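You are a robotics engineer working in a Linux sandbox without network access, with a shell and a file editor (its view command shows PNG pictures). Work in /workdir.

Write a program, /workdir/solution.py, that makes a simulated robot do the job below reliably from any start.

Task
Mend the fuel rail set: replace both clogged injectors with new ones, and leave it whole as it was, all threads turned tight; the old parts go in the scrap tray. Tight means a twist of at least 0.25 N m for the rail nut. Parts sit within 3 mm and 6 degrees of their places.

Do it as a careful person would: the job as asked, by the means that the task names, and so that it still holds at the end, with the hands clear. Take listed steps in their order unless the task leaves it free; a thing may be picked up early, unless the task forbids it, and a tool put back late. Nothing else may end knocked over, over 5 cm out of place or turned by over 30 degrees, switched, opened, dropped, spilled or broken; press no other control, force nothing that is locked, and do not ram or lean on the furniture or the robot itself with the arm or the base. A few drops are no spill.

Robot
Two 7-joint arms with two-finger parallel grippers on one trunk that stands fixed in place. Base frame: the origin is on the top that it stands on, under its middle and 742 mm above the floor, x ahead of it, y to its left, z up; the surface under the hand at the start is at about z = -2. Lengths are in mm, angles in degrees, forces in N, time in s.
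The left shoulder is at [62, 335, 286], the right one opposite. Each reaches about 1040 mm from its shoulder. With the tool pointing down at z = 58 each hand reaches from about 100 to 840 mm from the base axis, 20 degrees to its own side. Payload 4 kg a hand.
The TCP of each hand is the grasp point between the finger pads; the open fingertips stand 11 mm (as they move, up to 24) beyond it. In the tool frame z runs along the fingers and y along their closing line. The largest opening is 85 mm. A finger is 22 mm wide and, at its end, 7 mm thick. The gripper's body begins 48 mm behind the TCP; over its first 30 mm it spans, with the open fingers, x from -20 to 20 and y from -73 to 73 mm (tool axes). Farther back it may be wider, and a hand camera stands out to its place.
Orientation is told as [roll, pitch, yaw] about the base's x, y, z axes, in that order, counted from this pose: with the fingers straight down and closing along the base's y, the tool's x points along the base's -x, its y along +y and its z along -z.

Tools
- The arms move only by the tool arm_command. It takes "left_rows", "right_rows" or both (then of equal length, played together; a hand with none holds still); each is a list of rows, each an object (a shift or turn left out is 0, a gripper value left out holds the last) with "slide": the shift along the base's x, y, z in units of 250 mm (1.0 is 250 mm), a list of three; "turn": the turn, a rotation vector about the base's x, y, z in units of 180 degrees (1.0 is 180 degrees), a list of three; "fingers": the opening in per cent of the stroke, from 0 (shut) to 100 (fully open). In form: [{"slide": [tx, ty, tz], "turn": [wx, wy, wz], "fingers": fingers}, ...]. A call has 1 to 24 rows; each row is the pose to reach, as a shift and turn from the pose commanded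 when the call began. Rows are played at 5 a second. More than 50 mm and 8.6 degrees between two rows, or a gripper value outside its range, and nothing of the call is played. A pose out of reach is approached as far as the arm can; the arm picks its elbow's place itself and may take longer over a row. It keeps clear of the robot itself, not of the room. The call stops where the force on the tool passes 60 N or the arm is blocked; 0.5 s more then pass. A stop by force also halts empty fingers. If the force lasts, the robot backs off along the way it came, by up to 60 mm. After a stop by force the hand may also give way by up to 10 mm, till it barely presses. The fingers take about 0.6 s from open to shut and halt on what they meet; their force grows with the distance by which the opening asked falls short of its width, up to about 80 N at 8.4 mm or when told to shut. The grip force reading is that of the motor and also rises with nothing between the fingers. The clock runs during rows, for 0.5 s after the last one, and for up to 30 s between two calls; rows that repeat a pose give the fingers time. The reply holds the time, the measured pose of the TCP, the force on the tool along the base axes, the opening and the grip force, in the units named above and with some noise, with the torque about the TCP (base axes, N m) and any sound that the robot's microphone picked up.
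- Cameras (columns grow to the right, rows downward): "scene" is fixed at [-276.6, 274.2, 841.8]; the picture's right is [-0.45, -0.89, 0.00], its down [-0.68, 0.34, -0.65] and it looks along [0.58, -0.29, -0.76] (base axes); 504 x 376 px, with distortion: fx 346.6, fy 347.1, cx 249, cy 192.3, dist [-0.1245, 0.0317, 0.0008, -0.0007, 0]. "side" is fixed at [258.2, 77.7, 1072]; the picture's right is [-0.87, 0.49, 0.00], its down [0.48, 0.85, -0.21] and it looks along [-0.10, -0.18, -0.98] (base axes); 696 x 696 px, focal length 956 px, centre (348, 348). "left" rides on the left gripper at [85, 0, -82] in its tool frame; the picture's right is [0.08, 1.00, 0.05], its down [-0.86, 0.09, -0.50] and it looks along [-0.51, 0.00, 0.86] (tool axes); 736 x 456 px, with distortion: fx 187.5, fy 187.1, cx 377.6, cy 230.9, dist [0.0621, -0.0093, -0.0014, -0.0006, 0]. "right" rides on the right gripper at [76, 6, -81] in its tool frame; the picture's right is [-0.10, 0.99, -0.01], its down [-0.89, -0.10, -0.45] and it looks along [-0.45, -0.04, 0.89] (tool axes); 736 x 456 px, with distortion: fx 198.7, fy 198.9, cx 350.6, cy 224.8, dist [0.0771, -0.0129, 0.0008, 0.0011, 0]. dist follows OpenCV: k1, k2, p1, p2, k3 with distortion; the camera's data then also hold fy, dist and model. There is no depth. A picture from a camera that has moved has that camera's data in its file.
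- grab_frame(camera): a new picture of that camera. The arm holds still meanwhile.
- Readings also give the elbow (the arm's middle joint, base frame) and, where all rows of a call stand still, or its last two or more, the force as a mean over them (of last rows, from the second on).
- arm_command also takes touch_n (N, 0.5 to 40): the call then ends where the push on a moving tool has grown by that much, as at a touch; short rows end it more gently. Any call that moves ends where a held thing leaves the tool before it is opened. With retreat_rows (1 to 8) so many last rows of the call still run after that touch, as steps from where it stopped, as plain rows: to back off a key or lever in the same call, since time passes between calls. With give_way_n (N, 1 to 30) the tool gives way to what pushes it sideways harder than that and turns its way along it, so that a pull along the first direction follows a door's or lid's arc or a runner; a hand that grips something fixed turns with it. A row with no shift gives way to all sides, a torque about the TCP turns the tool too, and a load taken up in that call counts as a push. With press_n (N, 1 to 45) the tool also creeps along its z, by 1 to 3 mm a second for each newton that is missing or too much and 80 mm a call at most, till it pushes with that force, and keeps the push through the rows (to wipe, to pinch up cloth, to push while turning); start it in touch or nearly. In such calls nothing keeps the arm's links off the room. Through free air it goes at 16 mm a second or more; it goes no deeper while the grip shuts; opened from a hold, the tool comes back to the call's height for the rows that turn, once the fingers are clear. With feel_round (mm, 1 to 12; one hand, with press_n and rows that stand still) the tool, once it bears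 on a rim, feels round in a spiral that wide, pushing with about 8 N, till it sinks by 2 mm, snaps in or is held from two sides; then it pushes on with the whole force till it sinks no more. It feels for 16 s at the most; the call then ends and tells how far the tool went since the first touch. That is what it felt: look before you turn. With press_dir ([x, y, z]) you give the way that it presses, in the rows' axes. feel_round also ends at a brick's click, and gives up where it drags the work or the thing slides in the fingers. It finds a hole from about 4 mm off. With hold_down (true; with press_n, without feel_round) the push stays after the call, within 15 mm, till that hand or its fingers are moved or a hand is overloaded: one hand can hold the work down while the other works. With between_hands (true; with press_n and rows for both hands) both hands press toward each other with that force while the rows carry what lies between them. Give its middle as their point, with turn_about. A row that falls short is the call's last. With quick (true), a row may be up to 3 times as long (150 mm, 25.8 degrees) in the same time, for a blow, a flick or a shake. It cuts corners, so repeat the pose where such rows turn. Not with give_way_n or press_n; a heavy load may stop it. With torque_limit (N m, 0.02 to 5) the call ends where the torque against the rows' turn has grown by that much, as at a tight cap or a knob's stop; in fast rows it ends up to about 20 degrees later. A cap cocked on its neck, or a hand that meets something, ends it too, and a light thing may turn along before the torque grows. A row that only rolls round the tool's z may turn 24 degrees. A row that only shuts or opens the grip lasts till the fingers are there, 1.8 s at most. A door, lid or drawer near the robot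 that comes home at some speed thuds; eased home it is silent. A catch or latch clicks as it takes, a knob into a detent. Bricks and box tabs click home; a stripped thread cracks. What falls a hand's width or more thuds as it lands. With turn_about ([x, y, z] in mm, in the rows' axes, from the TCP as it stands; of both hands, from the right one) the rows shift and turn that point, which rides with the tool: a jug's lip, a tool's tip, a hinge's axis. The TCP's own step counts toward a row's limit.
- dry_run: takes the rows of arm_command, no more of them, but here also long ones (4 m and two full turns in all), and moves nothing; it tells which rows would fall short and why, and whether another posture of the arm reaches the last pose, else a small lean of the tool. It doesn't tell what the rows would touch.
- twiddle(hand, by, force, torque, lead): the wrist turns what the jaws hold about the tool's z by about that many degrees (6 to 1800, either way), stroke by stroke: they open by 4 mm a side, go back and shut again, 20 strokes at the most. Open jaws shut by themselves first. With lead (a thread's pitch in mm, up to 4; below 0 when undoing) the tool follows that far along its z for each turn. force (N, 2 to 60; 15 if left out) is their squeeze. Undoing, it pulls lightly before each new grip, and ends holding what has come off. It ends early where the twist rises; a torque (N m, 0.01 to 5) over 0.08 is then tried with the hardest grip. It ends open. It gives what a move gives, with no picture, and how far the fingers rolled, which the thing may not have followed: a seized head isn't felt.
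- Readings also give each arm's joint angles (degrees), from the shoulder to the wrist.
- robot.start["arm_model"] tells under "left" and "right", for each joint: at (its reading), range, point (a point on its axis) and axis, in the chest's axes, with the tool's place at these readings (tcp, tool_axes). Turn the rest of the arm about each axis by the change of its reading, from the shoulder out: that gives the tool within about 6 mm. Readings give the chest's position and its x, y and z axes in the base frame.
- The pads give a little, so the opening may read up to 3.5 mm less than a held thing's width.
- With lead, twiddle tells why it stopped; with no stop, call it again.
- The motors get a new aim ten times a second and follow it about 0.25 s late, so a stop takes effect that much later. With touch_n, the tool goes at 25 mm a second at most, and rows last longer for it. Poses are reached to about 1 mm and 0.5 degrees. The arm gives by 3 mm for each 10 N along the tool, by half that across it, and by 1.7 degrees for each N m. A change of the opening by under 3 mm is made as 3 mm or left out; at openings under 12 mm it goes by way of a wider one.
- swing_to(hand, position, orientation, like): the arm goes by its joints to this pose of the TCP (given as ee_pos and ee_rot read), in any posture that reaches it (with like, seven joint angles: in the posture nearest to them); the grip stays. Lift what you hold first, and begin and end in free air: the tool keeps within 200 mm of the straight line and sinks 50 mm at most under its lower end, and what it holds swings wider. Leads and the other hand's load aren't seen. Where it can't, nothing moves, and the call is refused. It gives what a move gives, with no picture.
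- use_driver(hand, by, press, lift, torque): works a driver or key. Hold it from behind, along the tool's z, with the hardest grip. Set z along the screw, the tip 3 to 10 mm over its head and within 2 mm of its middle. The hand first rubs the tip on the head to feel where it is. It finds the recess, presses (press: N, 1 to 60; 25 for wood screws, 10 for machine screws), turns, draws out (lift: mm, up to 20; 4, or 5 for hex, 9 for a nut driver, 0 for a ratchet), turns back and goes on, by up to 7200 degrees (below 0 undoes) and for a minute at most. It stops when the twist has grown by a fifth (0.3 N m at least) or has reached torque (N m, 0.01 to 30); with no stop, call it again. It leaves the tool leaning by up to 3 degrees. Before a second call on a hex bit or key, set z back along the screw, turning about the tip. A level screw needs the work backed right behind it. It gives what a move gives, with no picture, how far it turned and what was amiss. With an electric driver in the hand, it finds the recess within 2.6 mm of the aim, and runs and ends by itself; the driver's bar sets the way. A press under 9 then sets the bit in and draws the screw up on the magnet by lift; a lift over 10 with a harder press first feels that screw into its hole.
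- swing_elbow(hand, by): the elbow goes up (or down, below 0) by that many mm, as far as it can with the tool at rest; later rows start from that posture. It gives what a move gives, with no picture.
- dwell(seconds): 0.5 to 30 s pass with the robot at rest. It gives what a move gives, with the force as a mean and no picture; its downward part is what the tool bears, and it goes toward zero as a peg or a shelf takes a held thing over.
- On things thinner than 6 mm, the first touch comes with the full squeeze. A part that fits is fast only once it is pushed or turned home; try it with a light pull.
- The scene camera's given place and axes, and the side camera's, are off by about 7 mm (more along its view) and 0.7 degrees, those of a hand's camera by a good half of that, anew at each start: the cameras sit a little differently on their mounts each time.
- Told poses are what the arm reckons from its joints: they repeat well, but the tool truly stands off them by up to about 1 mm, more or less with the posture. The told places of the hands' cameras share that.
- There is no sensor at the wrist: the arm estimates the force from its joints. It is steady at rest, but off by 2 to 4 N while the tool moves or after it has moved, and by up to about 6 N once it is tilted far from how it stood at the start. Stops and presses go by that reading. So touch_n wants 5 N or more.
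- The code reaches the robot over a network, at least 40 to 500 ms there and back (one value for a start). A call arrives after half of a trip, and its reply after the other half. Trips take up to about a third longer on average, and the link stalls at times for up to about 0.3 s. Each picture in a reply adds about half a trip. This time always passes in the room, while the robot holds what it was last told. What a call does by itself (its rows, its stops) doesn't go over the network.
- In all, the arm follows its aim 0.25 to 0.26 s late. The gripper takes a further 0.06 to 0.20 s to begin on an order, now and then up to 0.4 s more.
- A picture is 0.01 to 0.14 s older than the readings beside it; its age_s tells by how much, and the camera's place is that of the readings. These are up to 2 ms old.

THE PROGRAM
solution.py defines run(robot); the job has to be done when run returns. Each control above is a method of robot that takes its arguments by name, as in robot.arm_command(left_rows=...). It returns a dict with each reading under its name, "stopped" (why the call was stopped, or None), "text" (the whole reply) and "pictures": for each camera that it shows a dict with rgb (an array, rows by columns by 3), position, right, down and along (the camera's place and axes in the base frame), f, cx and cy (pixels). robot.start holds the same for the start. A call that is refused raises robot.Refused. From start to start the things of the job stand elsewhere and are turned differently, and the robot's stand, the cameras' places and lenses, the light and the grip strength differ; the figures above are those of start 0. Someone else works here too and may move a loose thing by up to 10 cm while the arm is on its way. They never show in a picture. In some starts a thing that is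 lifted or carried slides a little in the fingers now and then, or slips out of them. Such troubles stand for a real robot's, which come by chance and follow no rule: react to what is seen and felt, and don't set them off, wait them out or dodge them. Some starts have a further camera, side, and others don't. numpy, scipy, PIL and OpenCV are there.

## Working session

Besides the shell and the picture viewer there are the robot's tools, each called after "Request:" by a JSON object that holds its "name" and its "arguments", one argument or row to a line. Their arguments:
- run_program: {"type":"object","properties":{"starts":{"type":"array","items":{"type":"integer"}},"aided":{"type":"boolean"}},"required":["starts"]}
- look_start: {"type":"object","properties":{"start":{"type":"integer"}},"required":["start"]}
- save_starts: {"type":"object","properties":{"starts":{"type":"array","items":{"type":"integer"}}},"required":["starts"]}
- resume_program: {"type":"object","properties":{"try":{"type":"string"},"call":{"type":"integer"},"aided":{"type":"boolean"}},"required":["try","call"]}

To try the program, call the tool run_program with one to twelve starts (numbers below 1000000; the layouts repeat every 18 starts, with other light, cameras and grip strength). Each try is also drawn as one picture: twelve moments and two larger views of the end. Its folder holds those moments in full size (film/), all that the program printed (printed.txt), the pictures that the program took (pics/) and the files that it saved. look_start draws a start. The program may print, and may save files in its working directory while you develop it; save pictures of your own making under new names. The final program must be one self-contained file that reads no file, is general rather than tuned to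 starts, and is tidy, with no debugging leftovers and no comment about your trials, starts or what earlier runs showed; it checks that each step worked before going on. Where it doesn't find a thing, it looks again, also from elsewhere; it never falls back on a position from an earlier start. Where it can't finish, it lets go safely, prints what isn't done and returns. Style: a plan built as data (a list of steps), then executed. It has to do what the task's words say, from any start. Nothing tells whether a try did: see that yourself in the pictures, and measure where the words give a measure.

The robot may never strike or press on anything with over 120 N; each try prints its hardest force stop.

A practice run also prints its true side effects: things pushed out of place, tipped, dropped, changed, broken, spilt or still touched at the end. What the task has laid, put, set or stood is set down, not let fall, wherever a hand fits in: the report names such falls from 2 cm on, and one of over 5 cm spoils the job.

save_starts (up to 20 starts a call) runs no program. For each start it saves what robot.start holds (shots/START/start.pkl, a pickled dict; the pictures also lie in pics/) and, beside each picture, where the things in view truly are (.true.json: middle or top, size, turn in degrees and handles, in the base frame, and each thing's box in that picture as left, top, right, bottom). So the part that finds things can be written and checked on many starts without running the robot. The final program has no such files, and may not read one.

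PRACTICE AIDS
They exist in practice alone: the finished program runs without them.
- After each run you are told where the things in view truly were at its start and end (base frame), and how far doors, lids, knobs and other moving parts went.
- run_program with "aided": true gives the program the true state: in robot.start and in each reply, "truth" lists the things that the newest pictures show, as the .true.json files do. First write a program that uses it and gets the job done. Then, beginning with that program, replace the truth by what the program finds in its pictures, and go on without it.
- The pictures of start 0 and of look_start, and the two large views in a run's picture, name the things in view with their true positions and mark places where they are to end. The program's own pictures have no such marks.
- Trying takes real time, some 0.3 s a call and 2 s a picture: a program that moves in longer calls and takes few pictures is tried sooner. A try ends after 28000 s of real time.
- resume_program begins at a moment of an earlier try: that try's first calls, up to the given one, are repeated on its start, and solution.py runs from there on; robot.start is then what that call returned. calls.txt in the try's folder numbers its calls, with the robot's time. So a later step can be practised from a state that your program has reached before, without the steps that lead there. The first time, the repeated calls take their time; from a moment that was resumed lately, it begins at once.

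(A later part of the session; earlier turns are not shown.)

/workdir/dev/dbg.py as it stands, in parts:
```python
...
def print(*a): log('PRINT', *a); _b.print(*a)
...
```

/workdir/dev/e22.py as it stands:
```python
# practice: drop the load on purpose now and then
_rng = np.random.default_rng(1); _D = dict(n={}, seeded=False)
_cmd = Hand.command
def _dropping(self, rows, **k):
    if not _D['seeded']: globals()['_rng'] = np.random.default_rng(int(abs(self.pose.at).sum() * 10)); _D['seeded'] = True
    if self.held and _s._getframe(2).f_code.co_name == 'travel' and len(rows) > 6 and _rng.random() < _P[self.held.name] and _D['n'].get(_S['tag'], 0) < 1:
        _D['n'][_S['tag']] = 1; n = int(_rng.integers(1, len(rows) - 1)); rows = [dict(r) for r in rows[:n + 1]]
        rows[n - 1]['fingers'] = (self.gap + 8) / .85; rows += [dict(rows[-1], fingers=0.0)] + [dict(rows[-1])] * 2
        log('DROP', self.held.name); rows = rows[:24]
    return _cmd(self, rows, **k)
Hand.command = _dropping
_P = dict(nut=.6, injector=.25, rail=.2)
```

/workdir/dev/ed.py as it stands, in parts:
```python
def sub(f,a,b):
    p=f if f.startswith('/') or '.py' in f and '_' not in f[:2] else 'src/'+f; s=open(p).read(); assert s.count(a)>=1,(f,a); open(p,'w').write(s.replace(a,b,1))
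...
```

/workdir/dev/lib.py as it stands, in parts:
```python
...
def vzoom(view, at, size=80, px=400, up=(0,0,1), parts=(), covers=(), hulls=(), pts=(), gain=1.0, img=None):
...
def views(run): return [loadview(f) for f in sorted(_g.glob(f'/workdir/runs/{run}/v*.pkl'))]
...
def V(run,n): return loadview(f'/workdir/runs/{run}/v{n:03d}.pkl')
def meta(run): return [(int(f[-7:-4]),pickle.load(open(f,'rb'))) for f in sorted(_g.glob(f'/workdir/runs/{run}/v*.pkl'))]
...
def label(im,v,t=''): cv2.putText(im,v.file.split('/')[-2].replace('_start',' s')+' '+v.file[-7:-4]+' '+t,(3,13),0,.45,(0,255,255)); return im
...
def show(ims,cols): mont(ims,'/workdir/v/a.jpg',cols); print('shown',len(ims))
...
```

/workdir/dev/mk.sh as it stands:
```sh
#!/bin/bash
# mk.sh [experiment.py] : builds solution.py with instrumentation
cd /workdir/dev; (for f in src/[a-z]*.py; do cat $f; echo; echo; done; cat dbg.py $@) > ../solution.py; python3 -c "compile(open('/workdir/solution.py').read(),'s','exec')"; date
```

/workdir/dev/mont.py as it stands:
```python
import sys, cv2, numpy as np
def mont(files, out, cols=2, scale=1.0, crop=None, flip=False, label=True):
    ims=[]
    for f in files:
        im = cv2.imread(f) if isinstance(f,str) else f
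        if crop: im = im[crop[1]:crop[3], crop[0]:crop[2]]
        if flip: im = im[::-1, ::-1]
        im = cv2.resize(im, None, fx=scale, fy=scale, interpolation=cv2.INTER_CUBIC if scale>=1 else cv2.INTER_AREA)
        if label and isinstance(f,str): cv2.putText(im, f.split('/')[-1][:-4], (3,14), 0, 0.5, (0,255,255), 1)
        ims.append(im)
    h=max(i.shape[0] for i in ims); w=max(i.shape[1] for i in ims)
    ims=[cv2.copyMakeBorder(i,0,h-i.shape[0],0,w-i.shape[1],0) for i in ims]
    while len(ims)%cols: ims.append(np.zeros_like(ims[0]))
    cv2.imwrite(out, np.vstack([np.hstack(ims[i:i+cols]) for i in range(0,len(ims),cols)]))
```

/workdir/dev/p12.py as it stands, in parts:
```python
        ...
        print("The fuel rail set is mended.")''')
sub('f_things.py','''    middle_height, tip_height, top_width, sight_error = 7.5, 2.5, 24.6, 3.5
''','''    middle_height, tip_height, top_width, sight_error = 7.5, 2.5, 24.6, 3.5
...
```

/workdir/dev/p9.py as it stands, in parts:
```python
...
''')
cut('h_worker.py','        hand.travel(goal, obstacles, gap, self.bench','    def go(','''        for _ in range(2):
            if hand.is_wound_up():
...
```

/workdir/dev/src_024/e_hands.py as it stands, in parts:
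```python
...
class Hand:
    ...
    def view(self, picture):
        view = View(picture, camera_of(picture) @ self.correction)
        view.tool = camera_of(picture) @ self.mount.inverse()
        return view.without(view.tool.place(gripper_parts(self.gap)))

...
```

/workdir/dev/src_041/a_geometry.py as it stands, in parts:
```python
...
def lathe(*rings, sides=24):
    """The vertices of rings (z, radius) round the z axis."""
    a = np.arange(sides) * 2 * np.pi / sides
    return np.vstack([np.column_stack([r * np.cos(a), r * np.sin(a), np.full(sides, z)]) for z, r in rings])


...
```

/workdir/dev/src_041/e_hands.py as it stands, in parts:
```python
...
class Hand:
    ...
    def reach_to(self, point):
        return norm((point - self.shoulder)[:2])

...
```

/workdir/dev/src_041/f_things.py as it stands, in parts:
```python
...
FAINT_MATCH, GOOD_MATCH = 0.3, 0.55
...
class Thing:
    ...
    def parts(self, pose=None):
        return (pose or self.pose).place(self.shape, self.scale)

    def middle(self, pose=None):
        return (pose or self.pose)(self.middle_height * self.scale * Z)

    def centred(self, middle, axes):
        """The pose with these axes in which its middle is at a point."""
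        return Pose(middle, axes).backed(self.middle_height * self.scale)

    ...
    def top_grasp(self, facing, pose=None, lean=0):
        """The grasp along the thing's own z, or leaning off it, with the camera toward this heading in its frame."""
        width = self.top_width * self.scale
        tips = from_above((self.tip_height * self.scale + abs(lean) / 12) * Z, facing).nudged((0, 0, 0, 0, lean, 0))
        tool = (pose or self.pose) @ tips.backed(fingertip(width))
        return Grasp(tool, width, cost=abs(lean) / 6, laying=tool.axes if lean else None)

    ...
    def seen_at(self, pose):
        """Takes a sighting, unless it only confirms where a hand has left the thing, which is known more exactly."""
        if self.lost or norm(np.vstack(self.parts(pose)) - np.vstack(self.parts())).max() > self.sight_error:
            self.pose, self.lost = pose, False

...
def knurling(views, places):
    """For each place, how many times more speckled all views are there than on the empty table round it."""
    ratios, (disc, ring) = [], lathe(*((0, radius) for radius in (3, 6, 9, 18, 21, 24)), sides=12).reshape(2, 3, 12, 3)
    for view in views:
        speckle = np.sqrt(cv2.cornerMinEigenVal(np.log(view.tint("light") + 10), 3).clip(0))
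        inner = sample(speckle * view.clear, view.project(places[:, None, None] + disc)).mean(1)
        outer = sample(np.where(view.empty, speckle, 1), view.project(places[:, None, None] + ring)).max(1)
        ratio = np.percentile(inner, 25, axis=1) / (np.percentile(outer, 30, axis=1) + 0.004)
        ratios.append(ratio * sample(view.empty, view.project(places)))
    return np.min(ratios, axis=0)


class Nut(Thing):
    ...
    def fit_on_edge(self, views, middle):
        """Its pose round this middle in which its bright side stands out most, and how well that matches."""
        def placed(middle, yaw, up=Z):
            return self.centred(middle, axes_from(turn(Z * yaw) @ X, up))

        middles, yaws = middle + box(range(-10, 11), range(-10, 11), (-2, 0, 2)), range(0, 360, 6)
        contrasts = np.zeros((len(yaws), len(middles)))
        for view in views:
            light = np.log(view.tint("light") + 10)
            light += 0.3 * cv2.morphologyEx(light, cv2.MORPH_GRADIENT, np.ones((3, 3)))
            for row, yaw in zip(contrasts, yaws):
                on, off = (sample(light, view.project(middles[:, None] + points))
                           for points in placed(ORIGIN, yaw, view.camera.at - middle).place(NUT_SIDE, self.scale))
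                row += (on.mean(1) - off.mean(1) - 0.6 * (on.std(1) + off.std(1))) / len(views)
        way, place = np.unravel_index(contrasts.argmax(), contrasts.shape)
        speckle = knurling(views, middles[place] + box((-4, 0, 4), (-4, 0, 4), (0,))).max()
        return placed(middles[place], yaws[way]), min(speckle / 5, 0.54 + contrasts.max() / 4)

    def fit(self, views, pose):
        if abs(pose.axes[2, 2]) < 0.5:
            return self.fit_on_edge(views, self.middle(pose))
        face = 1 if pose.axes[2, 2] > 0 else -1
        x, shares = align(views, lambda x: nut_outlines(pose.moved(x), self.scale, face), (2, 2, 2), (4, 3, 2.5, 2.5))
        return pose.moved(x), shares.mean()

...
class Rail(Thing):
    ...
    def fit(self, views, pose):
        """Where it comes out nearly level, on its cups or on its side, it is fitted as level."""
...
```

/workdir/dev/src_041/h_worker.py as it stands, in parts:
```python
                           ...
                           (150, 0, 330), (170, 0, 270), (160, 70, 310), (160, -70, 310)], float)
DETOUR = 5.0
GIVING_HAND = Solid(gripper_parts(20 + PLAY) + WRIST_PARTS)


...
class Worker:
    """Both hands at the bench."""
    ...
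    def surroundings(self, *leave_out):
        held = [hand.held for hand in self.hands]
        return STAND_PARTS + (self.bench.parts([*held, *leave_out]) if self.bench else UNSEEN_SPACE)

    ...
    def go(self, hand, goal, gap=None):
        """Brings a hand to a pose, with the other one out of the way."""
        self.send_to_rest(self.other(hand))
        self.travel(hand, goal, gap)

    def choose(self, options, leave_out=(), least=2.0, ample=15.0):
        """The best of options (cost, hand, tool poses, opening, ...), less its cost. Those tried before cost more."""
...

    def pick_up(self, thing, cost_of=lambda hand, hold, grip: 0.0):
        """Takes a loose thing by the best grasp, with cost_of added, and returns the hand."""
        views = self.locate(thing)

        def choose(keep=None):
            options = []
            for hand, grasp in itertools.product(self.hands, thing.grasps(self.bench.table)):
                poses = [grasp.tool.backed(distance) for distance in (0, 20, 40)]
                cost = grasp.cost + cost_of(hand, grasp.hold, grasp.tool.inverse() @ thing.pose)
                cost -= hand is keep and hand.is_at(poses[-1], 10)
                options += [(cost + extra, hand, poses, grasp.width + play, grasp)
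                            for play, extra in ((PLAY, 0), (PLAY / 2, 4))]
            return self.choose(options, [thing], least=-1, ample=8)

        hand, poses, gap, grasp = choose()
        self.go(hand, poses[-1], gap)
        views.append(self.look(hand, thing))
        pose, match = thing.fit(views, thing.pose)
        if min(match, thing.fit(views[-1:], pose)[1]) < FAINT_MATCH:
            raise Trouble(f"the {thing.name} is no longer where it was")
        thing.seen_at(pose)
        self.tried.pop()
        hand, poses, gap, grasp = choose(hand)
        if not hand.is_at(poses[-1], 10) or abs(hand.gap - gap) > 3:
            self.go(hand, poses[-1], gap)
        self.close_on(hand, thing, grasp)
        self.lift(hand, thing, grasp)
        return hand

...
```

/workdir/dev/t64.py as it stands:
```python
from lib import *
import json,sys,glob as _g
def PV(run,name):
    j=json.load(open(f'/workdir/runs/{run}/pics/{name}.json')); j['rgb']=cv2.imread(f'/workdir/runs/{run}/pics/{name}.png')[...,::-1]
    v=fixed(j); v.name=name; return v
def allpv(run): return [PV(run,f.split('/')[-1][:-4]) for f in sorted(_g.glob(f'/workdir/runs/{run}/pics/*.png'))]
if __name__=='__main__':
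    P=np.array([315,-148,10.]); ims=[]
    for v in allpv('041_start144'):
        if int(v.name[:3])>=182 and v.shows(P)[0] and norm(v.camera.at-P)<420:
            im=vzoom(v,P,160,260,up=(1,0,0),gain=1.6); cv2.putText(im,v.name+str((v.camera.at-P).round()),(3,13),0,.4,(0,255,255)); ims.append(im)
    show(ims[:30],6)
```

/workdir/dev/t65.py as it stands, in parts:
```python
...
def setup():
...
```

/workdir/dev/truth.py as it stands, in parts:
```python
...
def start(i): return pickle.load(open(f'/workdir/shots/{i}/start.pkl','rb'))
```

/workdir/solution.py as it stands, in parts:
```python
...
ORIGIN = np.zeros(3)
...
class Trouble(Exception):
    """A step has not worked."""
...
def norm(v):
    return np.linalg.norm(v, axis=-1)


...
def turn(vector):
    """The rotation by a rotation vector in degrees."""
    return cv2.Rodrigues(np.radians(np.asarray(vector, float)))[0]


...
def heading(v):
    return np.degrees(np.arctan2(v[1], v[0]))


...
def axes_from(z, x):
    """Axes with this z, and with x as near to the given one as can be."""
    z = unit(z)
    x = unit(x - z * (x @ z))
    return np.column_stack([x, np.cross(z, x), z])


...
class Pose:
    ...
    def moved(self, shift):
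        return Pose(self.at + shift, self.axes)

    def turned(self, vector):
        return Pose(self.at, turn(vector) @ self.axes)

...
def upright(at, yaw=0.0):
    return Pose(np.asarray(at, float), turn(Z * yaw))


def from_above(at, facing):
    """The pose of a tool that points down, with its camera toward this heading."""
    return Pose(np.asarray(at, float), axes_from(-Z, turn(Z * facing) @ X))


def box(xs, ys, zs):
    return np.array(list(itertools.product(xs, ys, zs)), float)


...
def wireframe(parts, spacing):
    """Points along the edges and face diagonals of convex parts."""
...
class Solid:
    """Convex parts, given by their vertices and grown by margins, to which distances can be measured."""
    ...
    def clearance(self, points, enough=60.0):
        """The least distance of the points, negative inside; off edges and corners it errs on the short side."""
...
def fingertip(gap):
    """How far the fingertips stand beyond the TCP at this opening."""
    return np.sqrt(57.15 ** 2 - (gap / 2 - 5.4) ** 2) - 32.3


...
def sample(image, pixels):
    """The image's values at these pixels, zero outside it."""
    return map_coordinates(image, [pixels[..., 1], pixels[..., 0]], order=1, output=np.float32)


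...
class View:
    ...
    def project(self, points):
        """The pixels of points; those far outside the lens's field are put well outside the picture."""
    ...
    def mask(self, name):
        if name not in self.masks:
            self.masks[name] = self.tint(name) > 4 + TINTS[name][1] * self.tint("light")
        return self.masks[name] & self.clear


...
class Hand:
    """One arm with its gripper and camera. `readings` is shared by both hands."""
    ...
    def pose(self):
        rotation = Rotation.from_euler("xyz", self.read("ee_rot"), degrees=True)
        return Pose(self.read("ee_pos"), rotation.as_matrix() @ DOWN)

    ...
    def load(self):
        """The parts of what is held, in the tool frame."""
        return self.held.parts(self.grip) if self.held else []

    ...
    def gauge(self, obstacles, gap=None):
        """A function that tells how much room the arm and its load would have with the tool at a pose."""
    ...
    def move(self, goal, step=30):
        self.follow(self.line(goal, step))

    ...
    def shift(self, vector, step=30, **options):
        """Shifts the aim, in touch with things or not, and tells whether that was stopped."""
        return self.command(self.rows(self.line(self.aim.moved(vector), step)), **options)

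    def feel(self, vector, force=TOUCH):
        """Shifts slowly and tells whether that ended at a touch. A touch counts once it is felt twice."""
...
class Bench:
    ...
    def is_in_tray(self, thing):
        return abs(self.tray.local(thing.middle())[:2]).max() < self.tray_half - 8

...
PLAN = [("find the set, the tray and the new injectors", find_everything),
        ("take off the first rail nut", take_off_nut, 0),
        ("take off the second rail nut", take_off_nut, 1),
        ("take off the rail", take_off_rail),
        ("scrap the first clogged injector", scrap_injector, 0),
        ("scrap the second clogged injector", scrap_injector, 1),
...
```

```bash
cd /workdir/dev; cat > p15.py <<'EOF'
from ed import sub
sub('f_things.py','''    """For each place, how many times more speckled all views are there than on the empty table round it."""
''','''    """For each place with nothing green near, how many times more speckled all views are there than just beside it."""
''')
sub('f_things.py','''        outer = sample(np.where(view.empty, speckle, 1), view.project(places[:, None, None] + ring)).max(1)
        ratio = np.percentile(inner, 25, axis=1) / (np.percentile(outer, 30, axis=1) + 0.004)
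''','''        around = view.project(places[:, None, None] + ring)
        outer = sample(np.where(view.empty, speckle, 1), around).max(1).min(1)
        ratio = np.percentile(inner, 25, axis=1) / (outer + sample(view.mask("green"), around).max((1, 2)) + 0.004)
''')
sub('f_things.py','min(speckle / 5, 0.54 + contrasts.max() / 4)','min(speckle / 5.5, 0.535 + contrasts.max() / 4)')
sub('h_worker.py','''DETOUR = 5.0
''','''DETOUR = 5.0
DRAG = 45.0
''')
sub('h_worker.py','''    def pick_up(self, thing, cost_of''','''    def drag_out(self, thing):
        """Draws a thing out of a cramped place, under the tips of the shut fingers."""
        points, obstacles, options = wireframe(thing.parts(), 10), Solid(self.surroundings(thing)), []
        ways = [turn(Z * way) @ X for way in range(0, 360, 20)]
        way = max(ways, key=lambda way: sum(obstacles.clearance(points + far * way) / far for far in (8, 20, DRAG)))
        top, tips = np.array([*thing.middle()[:2], points[:, 2].max()]), box((-9, 9), (-5, 5), (fingertip(0),))
        for facing, tilt in itertools.product(range(0, 360, 20), [ORIGIN, *(20 * np.array(ways[::2]))]):
            tool = from_above(ORIGIN, facing).turned(tilt)
            tool = tool.moved(top - np.average(tool(tips), axis=0, weights=np.exp(-tool(tips)[:, 2])))
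            poses = [tool.moved(shift) for shift in (20 * Z, ORIGIN, DRAG / 2 * way, DRAG * way)]
            options += [(norm(tilt) / 10, hand, poses, 1) for hand in self.hands]
        hand, poses, gap = self.choose(options, [thing], least=0, ample=8)
        self.go(hand, poses[0], gap)
        if hand.feel(-30 * Z):
            hand.shift(DRAG * way, 4, touch_n=25)
            thing.pose = thing.pose.moved(DRAG / 2 * way)
        hand.move(hand.aim.moved(25 * Z), 12)

    def pick_up(self, thing, cost_of''')
sub('h_worker.py','''            return self.choose(options, [thing], least=-1, ample=8)
''','''            try:
                return self.choose(options, [thing], least=-1, ample=8)
            except NoRoom:
                if self.bench.is_in_tray(thing):
                    raise
            self.drag_out(thing)
            raise Trouble(f"the {thing.name} lay too cramped to be gripped")
''')
EOF
python3 p15.py
cat > mke26.py <<'EOF'
# experiment that resumes 041_start144 after the slip, with the bench embedded
from t65 import *
import base64,zlib
w,b,nut,look=setup()
blob=base64.b64encode(zlib.compress(pickle.dumps((b,[h.correction for h in w.hands],[h.mount for h in w.hands]))))
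open('e26.py','w').write('''
import io,base64,zlib
class _U(_p.Unpickler):
    def find_class(s,m,n): return globals()[n] if m=='lib' else super().find_class(m,n)
def restore(w):
    w.bench,C,M=_U(io.BytesIO(zlib.decompress(base64.b64decode(%r)))).load()
    for h,c,m in zip(w.hands,C,M): h.correction,h.mount=c,m
    nut=w.bench.nuts[1]; nut.home=nut.pose; nut.taker=w.hands[1]; nut.pose=upright(w.hands[1].pose.at)
_run2=run
def run(robot):
    for c in ('left','right'): robot.start.setdefault('pictures',{})[c]=robot.grab_frame(camera=c)['pictures'][c]
    _run2(robot)
PLAN[:]=[('restore',restore),PLAN[2],PLAN[-1]]
ATTEMPTS=4
'''%blob)
# offline plan check
nut.pose=nut.centred(np.array([315,-148,12.]),axes_from(turn(Z*96)@X,Z))
Worker.go=lambda s,h,p,g=None: print('go',h.name,p.at,p.axes[:,2],heading(p.axes[:,0]),h.gauge(Solid(s.surroundings(nut)),1)(p.moved(-20*Z)))
Hand.feel=lambda *a:True; Hand.shift=lambda s,v,*a,**k:print('drag',v); Hand.move=lambda *a:0
import time; t=time.time(); w.drag_out(nut); print(time.time()-t)
EOF
python3 mke26.py && ./mk.sh e26.py; ls -la ../solution.py
```

```text
go left [ 315.   -148.     68.47] [ 0.  0. -1.] 0.0 1.2162009999999839
drag [ 42.29 -15.39   0.  ]
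0.581859827041626
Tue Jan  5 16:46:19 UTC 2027
-rw-r--r-- 1 agent agent 241045 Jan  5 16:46 ../solution.py
```

```bash
cd /workdir/dev; python3 - <<'EOF'
from ed import sub
sub('h_worker.py','options += [(norm(tilt) / 10, hand, poses, 1) for hand in self.hands]','options += [(norm(tilt) / 10 + hand.reach_to(top) / 600, hand, poses, 1) for hand in self.hands]')
EOF
python3 mke26.py && ./mk.sh e26.py
```

```text
go right [ 315.   -148.     68.47] [ 0.  0. -1.] 0.0 1.2162009999999839
drag [ 42.29 -15.39   0.  ]
0.5869030952453613
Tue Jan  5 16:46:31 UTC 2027
```

Request:
{"name": "resume_program", "arguments": {
  "try": "041_start144",
  "call": 158,
  "aided": true
}}

```text
start 144: the program ran to its end; ended at 554 s after 105 calls; force stops 0; side effects: none; picture: runs/043_start144/film.png
truly, at the start (base frame, mm): fuel rail middle [235.0, -24.0, 115.0], turned -80.0 degrees; port injector middle [214.0, 76.0, 72.0], turned -80.0 degrees; port injector middle [225.0, 9.0, 72.0], turned -80.0 degrees; port injector middle [272.0, 143.0, 11.0], turned -47.0 degrees; port injector middle [33.0, 200.0, 7.0], turned -104.0 degrees; rail nut middle [210.0, 124.0, 133.0], turned -71.0 degrees; rail nut middle [261.0, -173.0, 132.0], turned -149.0 degrees; clogged injector middle [236.0, -59.0, 72.0], turned -80.0 degrees; clogged injector middle [248.0, -127.0, 72.0], turned -80.0 degrees; scrap tray inside top [292.0, -315.0, 2.0], turned 113.0 degrees; leaflet middle [484.0, 116.0, 128.0], turned -84.0 degrees; scrap tray middle [292.0, -315.0, 16.0], turned -67.0 degrees
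truly, at the end (base frame, mm): fuel rail middle [235.0, -24.0, 115.0], turned -80.0 degrees; port injector middle [214.0, 76.0, 72.0], turned -80.0 degrees; port injector middle [225.0, 9.0, 72.0], turned -80.0 degrees; port injector middle [272.0, 143.0, 11.0], turned -47.0 degrees; port injector middle [33.0, 200.0, 7.0], turned -104.0 degrees; rail nut middle [420.0, 451.0, 5.0], turned 58.0 degrees; rail nut middle [315.0, -148.0, 10.0], turned -171.0 degrees; clogged injector middle [236.0, -59.0, 72.0], turned -80.0 degrees; clogged injector middle [248.0, -127.0, 72.0], turned -80.0 degrees; scrap tray inside top [292.0, -315.0, 2.0], turned 113.0 degrees; scrap tray middle [292.0, -315.0, 16.0], turned -67.0 degrees
Trouble in the step 'take off the second rail nut': the nut lay too cramped to be gripped.
Trouble in the step 'take off the second rail nut': the nut lay too cramped to be gripped.
Trouble in the step 'take off the second rail nut': the nut lay too cramped to be gripped.
Trouble in the step 'take off the second rail nut': the nut lay too cramped to be gripped.
Not done: take off the second rail nut.
```

```bash
cd /workdir/dev; grep "SEE\|drag_out\|PRINT" ../runs/043_start144/log.txt | cut -c1-260 | head -40
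```

```text
 365.4 #7 SEE nut find match 0.18 [ 330.6 -242.7  130.5] yaw 180.0 tilt 180.0 | err [ 15.6 -94.7 120.5] yaw -172.0 tilt 90 cpu 1.2
 378.4 #14 SEE nut find match 0.34 [ 263.5 -260.8   79.9] yaw 0.0 tilt 0.0 | err [ -51.5 -112.8   69.9] yaw -172.0 tilt 90 cpu 1.1
 389.8 #21 SEE nut find match 0.66 [ 315.5 -149.8   10.8] yaw 0.0 tilt 90.0 | err [ 0.5 -1.8  0.8] yaw -172.0 tilt 90 cpu 0.9
 400.9 #27 SEE nut find match 0.57 [ 315.5 -148.8   10.8] yaw 0.0 tilt 90.0 | err [ 0.5 -0.8  0.8] yaw -172.0 tilt 90 cpu 1.0
 413.7 #31    R shift<feel<drag_out [ 315.9 -149.    45.2] [  -0.2   -0.1 -179.9] g 0.0 F [0 2 0] T -0.11 q [ 33  30  -2 131   3  20 -38] stopped in row 15 (right hand): the force on the tool changed by as much as was asked; the commanded pose now 
 415.1 #32    R shift<feel<drag_out [ 315.9 -148.9   45.2] [  -0.2   -0.1 -179.9] g 0.0 F [ 0  1 -1] T -0.06 q [ 33  30  -2 131   3  20 -38] stopped in row 4 (right hand): the force on the tool changed by as much as was asked; the commanded pose now l
 418.1 #33    R shift<drag_out<choose [ 358.2 -165.    45.2] [  -0.2   -0.1 -179.8] g 0.0 F [-2  2  0] T -0.05 q [ 26  32  -3 126   4  23 -32]
 419.5 #34    R follow<move<drag_out [ 358.3 -164.5   70.5] [  -0.2   -0.1 -179.9] g 0.0 F [ 0 -1 -3] T -0.07 q [ 26  28  -4 125   4  28 -32]
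 419.5 #34 PRINT Trouble in the step 'take off the second rail nut': the nut lay too cramped to be gripped.
 434.3 #45 SEE nut find match 0.54 [ 316.6 -148.5   12.8] yaw 0.0 tilt 90.0 | err [ 1.6 -0.5  2.8] yaw -171.0 tilt 90 cpu 1.3
 447.0 #51 SEE nut find match 0.62 [ 315.6 -148.5   12.8] yaw 0.0 tilt 90.0 | err [ 0.6 -0.5  2.8] yaw -171.0 tilt 90 cpu 1.1
 470.2 #59    L shift<feel<drag_out [ 315.7 -149.4   44.7] [  0.2   0.1 179.9] g 0.0 F [-1  2  9] T -0.04 q [ 57  48  -8  85   8  47 -68]
 471.6 #60    L follow<move<drag_out [ 315.8 -148.1   64.5] [  0.2   0.2 180. ] g 0.0 F [0 0 0] T -0.21 q [ 56  46 -10  84   9  50 -69]
 471.6 #60 PRINT Trouble in the step 'take off the second rail nut': the nut lay too cramped to be gripped.
 492.1 #72 SEE nut find match 0.70 [ 315.6 -149.5   10.8] yaw 0.0 tilt 90.0 | err [ 0.6 -1.5  0.8] yaw -171.0 tilt 90 cpu 1.1
 502.8 #76    R shift<feel<drag_out [ 313.6 -151.1   47.1] [ -15.5  -12.7 -178.4] g 0.0 F [ 1 -2  0] T -0.11 q [  7  35 -13 127 -24  28   4] stopped in row 16 (right hand): the force on the tool changed by as much as was asked; the commanded pose now 
 504.3 #77    R shift<feel<drag_out [ 313.1 -151.2   47.1] [ -15.5  -12.7 -178.4] g 0.0 F [ 2 -1  0] T -0.03 q [  7  35 -13 127 -24  28   4] stopped in row 4 (right hand): the force on the tool changed by as much as was asked; the commanded pose now l
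 507.3 #78    R shift<drag_out<choose [ 355.3 -166.8   47.2] [ -15.6  -12.7 -178.4] g 0.0 F [0 2 1] T -0.06 q [  5  37 -10 120 -21  34   5]
 508.7 #79    R follow<move<drag_out [ 354.9 -166.1   71.8] [ -15.5  -12.7 -178.4] g 0.0 F [ 0 -1 -2] T -0.13 q [  6  33 -10 120 -20  38   3]
 508.7 #79 PRINT Trouble in the step 'take off the second rail nut': the nut lay too cramped to be gripped.
 523.0 #89 SEE nut find match 0.63 [ 315.8 -148.2   12.8] yaw 0.0 tilt 90.0 | err [ 0.8 -0.2  2.8] yaw -171.0 tilt 90 cpu 1.1
 538.3 #94    R shift<feel<drag_out [ 315.7 -147.9   45.2] [ -0.2   0.  160.2] g 0.0 F [2 0 5] T 0.06 q [ 36  30   2 131  -3  19 -52] stopped in row 16 (right hand): the force on the tool changed by as much as was asked; the commanded pose now 
 539.6 #95    R shift<feel<drag_out [ 315.9 -147.8   45.3] [ -0.2   0.  160.2] g 0.0 F [3 0 2] T -0.01 q [ 36  30   2 131  -3  19 -52] stopped in row 3 (right hand): the force on the tool changed by as much as was asked; the commanded pose now l
 542.6 #96    R shift<drag_out<choose [ 357.7 -163.5   45.5] [ -0.2   0.  160.2] g 0.0 F [ 1 -1  0] T 0.01 q [ 30  31   1 126  -2  23 -47]
 544.0 #97    R follow<move<drag_out [ 358.1 -163.1   70.3] [ -0.2   0.  160.2] g 0.0 F [1 0 0] T -0.07 q [ 30  28   2 125  -2  27 -47]
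 544.0 #97 PRINT Trouble in the step 'take off the second rail nut': the nut lay too cramped to be gripped.
 553.8 #103 PRINT Not done: take off the second rail nut.
```

```bash
cd /workdir/dev; python3 - <<'EOF'
from ed import sub
sub('h_worker.py','''        if hand.feel(-30 * Z):
            hand.shift(DRAG * way, 4, touch_n=25)
''','''        if hand.feel(-34 * Z):
            hand.shift(-4 * Z)
            hand.shift(DRAG * way, 4, touch_n=30)
''')
EOF
python3 mke26.py && ./mk.sh e26.py
```

```text
go right [ 315.   -148.     68.47] [ 0.  0. -1.] 0.0 1.2162009999999839
drag [-0. -0. -4.]
drag [ 42.29 -15.39   0.  ]
0.5839884281158447
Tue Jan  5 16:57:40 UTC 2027
```

Request:
{"name": "resume_program", "arguments": {
  "try": "041_start144",
  "call": 158,
  "aided": true
}}

```text
start 144: the program ran to its end; ended at 508 s after 90 calls; force stops 0; side effects: none; picture: runs/044_start144/film.png
truly, at the start (base frame, mm): fuel rail middle [235.0, -24.0, 115.0], turned -80.0 degrees; port injector middle [214.0, 76.0, 72.0], turned -80.0 degrees; port injector middle [225.0, 9.0, 72.0], turned -80.0 degrees; port injector middle [272.0, 143.0, 11.0], turned -47.0 degrees; port injector middle [33.0, 200.0, 7.0], turned -104.0 degrees; rail nut middle [210.0, 124.0, 133.0], turned -71.0 degrees; rail nut middle [261.0, -173.0, 132.0], turned -149.0 degrees; clogged injector middle [236.0, -59.0, 72.0], turned -80.0 degrees; clogged injector middle [248.0, -127.0, 72.0], turned -80.0 degrees; scrap tray inside top [292.0, -315.0, 2.0], turned 113.0 degrees; leaflet middle [484.0, 116.0, 128.0], turned -84.0 degrees; scrap tray middle [292.0, -315.0, 16.0], turned -67.0 degrees
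truly, at the end (base frame, mm): fuel rail middle [235.0, -24.0, 115.0], turned -80.0 degrees; port injector middle [214.0, 76.0, 72.0], turned -80.0 degrees; port injector middle [225.0, 9.0, 72.0], turned -80.0 degrees; port injector middle [272.0, 143.0, 11.0], turned -47.0 degrees; port injector middle [33.0, 200.0, 7.0], turned -104.0 degrees; rail nut middle [420.0, 451.0, 5.0], turned 58.0 degrees; rail nut middle [346.0, -163.0, 10.0], turned -172.0 degrees; clogged injector middle [236.0, -59.0, 72.0], turned -80.0 degrees; clogged injector middle [248.0, -127.0, 72.0], turned -80.0 degrees; scrap tray inside top [292.0, -315.0, 2.0], turned 113.0 degrees; scrap tray middle [292.0, -315.0, 16.0], turned -67.0 degrees
Trouble in the step 'take off the second rail nut': the nut lay too cramped to be gripped.
Trouble in the step 'take off the second rail nut': the nut is no longer where it was.
Trouble in the step 'take off the second rail nut': the nut is no longer where it was.
Trouble in the step 'take off the second rail nut': the nut is no longer where it was.
Not done: take off the second rail nut.
```

```bash
cd /workdir/dev; grep "SEE\|drag_out\|PRINT\|view.*pick_up" ../runs/044_start144/log.txt | cut -c1-200 | head -40; python3 - <<'EOF'
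from lib import *
ims=[]
for n,d in meta('044_start144'):
    if n>=9:
        v=V('044_start144',n); ims.append(label(vzoom(v,(346,-163,12),110,260,up=(1,0,0),gain=1.0),v,d['who'][:22]))
show(ims[:18],6)
EOF
```

```text
 365.5 #7 SEE nut find match 0.13 [ 330.2 -242.7  129.2] yaw 180.0 tilt 180.0 | err [ 15.2 -94.7 119.2] yaw -172.0 tilt 90 cpu 1.2
 378.2 #14 SEE nut find match 0.37 [ 263.7 -261.8   80. ] yaw 0.0 tilt 0.0 | err [ -51.3 -113.8   70. ] yaw -172.0 tilt 90 cpu 1.1
 389.7 #21 SEE nut find match 0.67 [ 314.7 -148.8   10.8] yaw 0.0 tilt 90.0 | err [-0.3 -0.8  0.8] yaw -172.0 tilt 90 cpu 1.0
 399.4 #27 SEE nut find match 0.60 [ 315.7 -147.8   14.8] yaw 0.0 tilt 90.0 | err [0.7 0.2 4.8] yaw -172.0 tilt 90 cpu 1.1
 414.4 #32    R shift<feel<drag_out [ 315.9 -147.7   45.2] [  0.   0. 160.] g 0.0 F [0 0 1] T -0.06 q [ 36  30   1 131  -1  20 -54] stopped in row 17 (right hand): the force on the tool changed by as 
 415.8 #33    R shift<feel<drag_out [ 315.7 -147.7   45.3] [  0.   0. 160.] g 0.0 F [0 1 1] T -0.06 q [ 36  30   1 131  -1  20 -54] stopped in row 4 (right hand): the force on the tool changed by as m
 416.6 #34    R shift<drag_out<choose [ 315.8 -147.7   45.2] [  0.   0. 160.] g 0.0 F [-1  0 12] T -0.06 q [ 36  30   1 131  -1  20 -54]
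 419.6 #35    R shift<drag_out<choose [ 359.5 -161.7   45.5] [ -0.3   0.  160. ] g 0.0 F [0 2 7] T -0.02 q [ 29  32   0 126   0  23 -49]
 420.9 #36    R follow<move<drag_out [ 357.8 -162.7   65.9] [  0.   0. 160.] g 0.0 F [ 0  0 -2] T -0.13 q [ 29  28   0 125   0  27 -49]
 420.9 #36 PRINT Trouble in the step 'take off the second rail nut': the nut lay too cramped to be gripped.
 436.3 #47 SEE nut find match 0.61 [ 347.8 -163.5   10.8] yaw 0.0 tilt 90.0 | err [ 1.8 -0.5  0.8] yaw -172.0 tilt 90 cpu 1.2
 442.9 #51    view 11 right look<look<pick_up
 442.9 #51 SEE nut fit match 0.00 [ 347.8 -163.5   12.8] yaw 0.0 tilt 90.0 | err [ 1.8 -0.5  2.8] yaw -172.0 tilt 90 cpu 0.8
 442.9 #51 SEE nut fit match 0.00 [ 342.8 -168.5   10.8] yaw 0.0 tilt 90.0 | err [-3.2 -5.5  0.8] yaw -172.0 tilt 90 cpu 0.3
 442.9 #51 PRINT Trouble in the step 'take off the second rail nut': the nut is no longer where it was.
 460.8 #62 SEE nut find match 0.62 [ 347.8 -163.5   10.8] yaw 0.0 tilt 90.0 | err [ 1.8 -0.5  0.8] yaw -172.0 tilt 90 cpu 1.1
 467.1 #66    view 14 right look<look<pick_up
 467.1 #66 SEE nut fit match 0.00 [ 347.8 -163.5   12.8] yaw 0.0 tilt 90.0 | err [ 1.8 -0.5  2.8] yaw -172.0 tilt 90 cpu 0.8
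 467.1 #66 SEE nut fit match 0.00 [ 342.8 -167.5   10.8] yaw 0.0 tilt 90.0 | err [-3.2 -4.5  0.8] yaw -172.0 tilt 90 cpu 0.3
 467.1 #66 PRINT Trouble in the step 'take off the second rail nut': the nut is no longer where it was.
 486.1 #77 SEE nut find match 0.62 [ 347.8 -163.5   10.8] yaw 0.0 tilt 90.0 | err [ 1.8 -0.5  0.8] yaw -172.0 tilt 90 cpu 1.1
 492.7 #81    view 17 right look<look<pick_up
 492.7 #81 SEE nut fit match 0.00 [ 347.8 -163.5   12.8] yaw 0.0 tilt 90.0 | err [ 1.8 -0.5  2.8] yaw -172.0 tilt 90 cpu 0.8
 492.7 #81 SEE nut fit match 0.00 [ 345.8 -166.5   10.8] yaw 0.0 tilt 90.0 | err [-0.2 -3.5  0.8] yaw -172.0 tilt 90 cpu 0.3
 492.7 #81 PRINT Trouble in the step 'take off the second rail nut': the nut is no longer where it was.
 507.9 #88 PRINT Not done: take off the second rail nut.
shown 9
```

View /workdir/v/a.jpg

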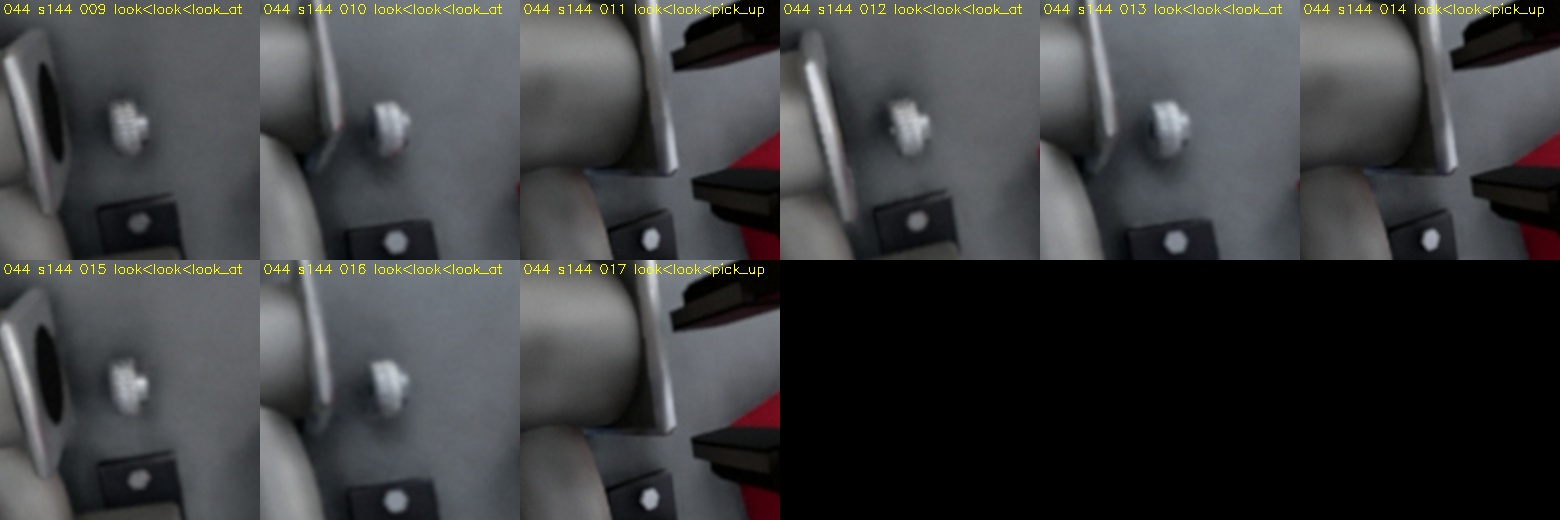

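```bash
cd /workdir/dev; python3 - <<'EOF'
from ed import sub
sub('h_worker.py','''        if min(match, thing.fit(views[-1:], pose)[1]) < FAINT_MATCH:
            raise Trouble(f"the {thing.name} is no longer where it was")
        thing.seen_at(pose)
''','''        if min(match, thing.fit(views[-1:], pose)[1]) >= FAINT_MATCH:
            thing.seen_at(pose)
        elif sample(views[-1].empty, views[-1].project(thing.middle() + lathe((0, 6)))).all():
            raise Trouble(f"the {thing.name} is no longer where it was")
''')
EOF
python3 mke26.py >/dev/null && sed -i 's/PLAN\[2\],PLAN\[-1\]/PLAN[2],PLAN[10],PLAN[-1]/' e26.py && ./mk.sh e26.py
```

```text
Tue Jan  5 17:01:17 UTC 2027
```

Request:
{"name": "resume_program", "arguments": {
  "try": "041_start144",
  "call": 158,
  "aided": true
}}

```text
start 144: the program ran to its end; ended at 1039 s after 514 calls; force stops 0; side effects: none; picture: runs/045_start144/film.png
truly, at the start (base frame, mm): fuel rail middle [235.0, -24.0, 115.0], turned -80.0 degrees; port injector middle [214.0, 76.0, 72.0], turned -80.0 degrees; port injector middle [225.0, 9.0, 72.0], turned -80.0 degrees; port injector middle [272.0, 143.0, 11.0], turned -47.0 degrees; port injector middle [33.0, 200.0, 7.0], turned -104.0 degrees; rail nut middle [210.0, 124.0, 133.0], turned -71.0 degrees; rail nut middle [261.0, -173.0, 132.0], turned -149.0 degrees; clogged injector middle [236.0, -59.0, 72.0], turned -80.0 degrees; clogged injector middle [248.0, -127.0, 72.0], turned -80.0 degrees; scrap tray inside top [292.0, -315.0, 2.0], turned 113.0 degrees; leaflet middle [484.0, 116.0, 128.0], turned -84.0 degrees; scrap tray middle [292.0, -315.0, 16.0], turned -67.0 degrees
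truly, at the end (base frame, mm): fuel rail middle [235.0, -24.0, 115.0], turned -80.0 degrees; port injector middle [214.0, 76.0, 72.0], turned -80.0 degrees; port injector middle [225.0, 9.0, 72.0], turned -80.0 degrees; port injector middle [272.0, 143.0, 11.0], turned -47.0 degrees; port injector middle [33.0, 200.0, 7.0], turned -104.0 degrees; rail nut middle [420.0, 451.0, 5.0], turned 58.0 degrees; rail nut middle [444.0, -249.0, 5.0], turned -169.0 degrees; clogged injector middle [236.0, -59.0, 72.0], turned -80.0 degrees; clogged injector middle [248.0, -127.0, 72.0], turned -80.0 degrees; scrap tray inside top [292.0, -315.0, 2.0], turned 113.0 degrees; scrap tray middle [292.0, -315.0, 16.0], turned -67.0 degrees
Trouble in the step 'take off the second rail nut': the nut lay too cramped to be gripped.
Trouble in the step 'screw the second rail nut on tight': the nut does not go into its place.
Trouble in the step 'screw the second rail nut on tight': the nut does not go into its place.
Trouble in the step 'screw the second rail nut on tight': the nut does not go into its place.
Trouble in the step 'screw the second rail nut on tight': the nut does not go into its place.
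Not done: screw the second rail nut on tight.
```

```bash
cd /workdir/dev; grep "feel<lower_home\|settle" ../runs/045_start144/log.txt | grep -A1 -B1 "lower_home" | cut -c1-130 | head -12; python3 - <<'EOF'
from t65 import *
w,b,nut,look=setup(); print('harness home',nut.pose.at,'tool there',nut.top_grasp(0).tool.at)
EOF
cat e23.py | head -20; ./mk.sh e22.py
```

```text
 609.7 #140    R follow<move<settle [ 261.  -171.6  162.3] [   0.     0.  -140.1] g 23.1 F [0 0 0] T 0.04 q [ 12   8 -28 131   5  
 611.4 #141    R shift<feel<lower_home [ 260.4 -173.8  158.2] [   0.    0. -140.] g 23.1 F [-1  0  1] T 0.05 q [ 12   8 -28 132   
 612.6 #142    R shift<feel<lower_home [ 260.4 -173.7  158.2] [   0.    0. -140.] g 23.1 F [-1  0  2] T 0.06 q [ 12   8 -28 132   
 614.7 #145    R follow<move<settle [ 262.5 -172.1  162. ] [   0.    -0.1 -140. ] g 23.1 F [-2  1  0] T -0.08 q [ 12   8 -28 131  
--
 616.7 #147    R follow<move<settle [ 262.  -172.   161.8] [   0.    -0.2 -140.1] g 23.1 F [-1 -5  7] T -0.08 q [ 12   8 -28 131  
 618.1 #148    R shift<feel<lower_home [ 260.7 -173.1  158.2] [   0.    -0.3 -140.1] g 23.1 F [-1 -2  0] T 0.01 q [ 13   8 -28 131
 619.4 #149    R shift<feel<lower_home [ 260.8 -173.2  158.2] [   0.    -0.3 -140.1] g 23.1 F [ 0 -1  0] T 0.06 q [ 13   8 -28 131
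 621.4 #152    R follow<move<settle [ 260.  -173.4  162.7] [  -0.1    0.2 -140. ] g 23.1 F [1 2 0] T -0.04 q [ 12   7 -28 131   5 
 623.3 #153    R shift<feel<lower_home [ 260.5 -173.2  158. ] [  -0.1    0.2 -140.1] g 23.1 F [0 1 0] T 0.03 q [ 12   8 -28 132   
 624.6 #154    R shift<feel<lower_home [ 260.6 -173.2  158. ] [  -0.1    0.2 -140.1] g 23.1 F [0 1 0] T 0.01 q [ 12   8 -28 132   
 626.6 #157    R follow<move<settle [ 262.5 -172.6  162.1] [   0.    -0.3 -140. ] g 23.1 F [ 0  0 -4] T -0.05 q [ 12   8 -28 131  
harness home [ 261.24 -171.96  125.25] tool there [ 261.24 -171.96  152.13]
# practice: how tight is the finished nut?
def run(robot):
    h = 'right'
    def yaws():
        r = robot.grab_frame(camera='scene'); r2 = robot.grab_frame(camera=h)
        return [(t['centre'], t['yaw']) for t in r2.get('truth', []) if t['name'] == 'rail nut']
    p = np.array(robot.start[h + '_ee_pos']); _b.print(p, robot.start[h + '_ee_rot'], yaws())
    d = np.array([197.5, 231.8, 144.0]) - p
    robot.arm_command(right_rows=[dict(fingers=45)])
    r = robot.arm_command(right_rows=[dict(slide=list(d * k / 4 / 250)) for k in (1, 2, 3, 4, 4)])
    for tq in (0.25, 0.3, 0.35, 0.4, 0.5):
        r = robot.twiddle(hand=h, by=60, torque=tq, lead=1.25, force=60)
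        _b.print(tq, r[h + '_ee_rot'], [l for l in r['text'].split('\n') if not l.startswith(('left', 'right_', 'chest', 't:', 'right joints'))], yaws())
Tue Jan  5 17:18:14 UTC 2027
```

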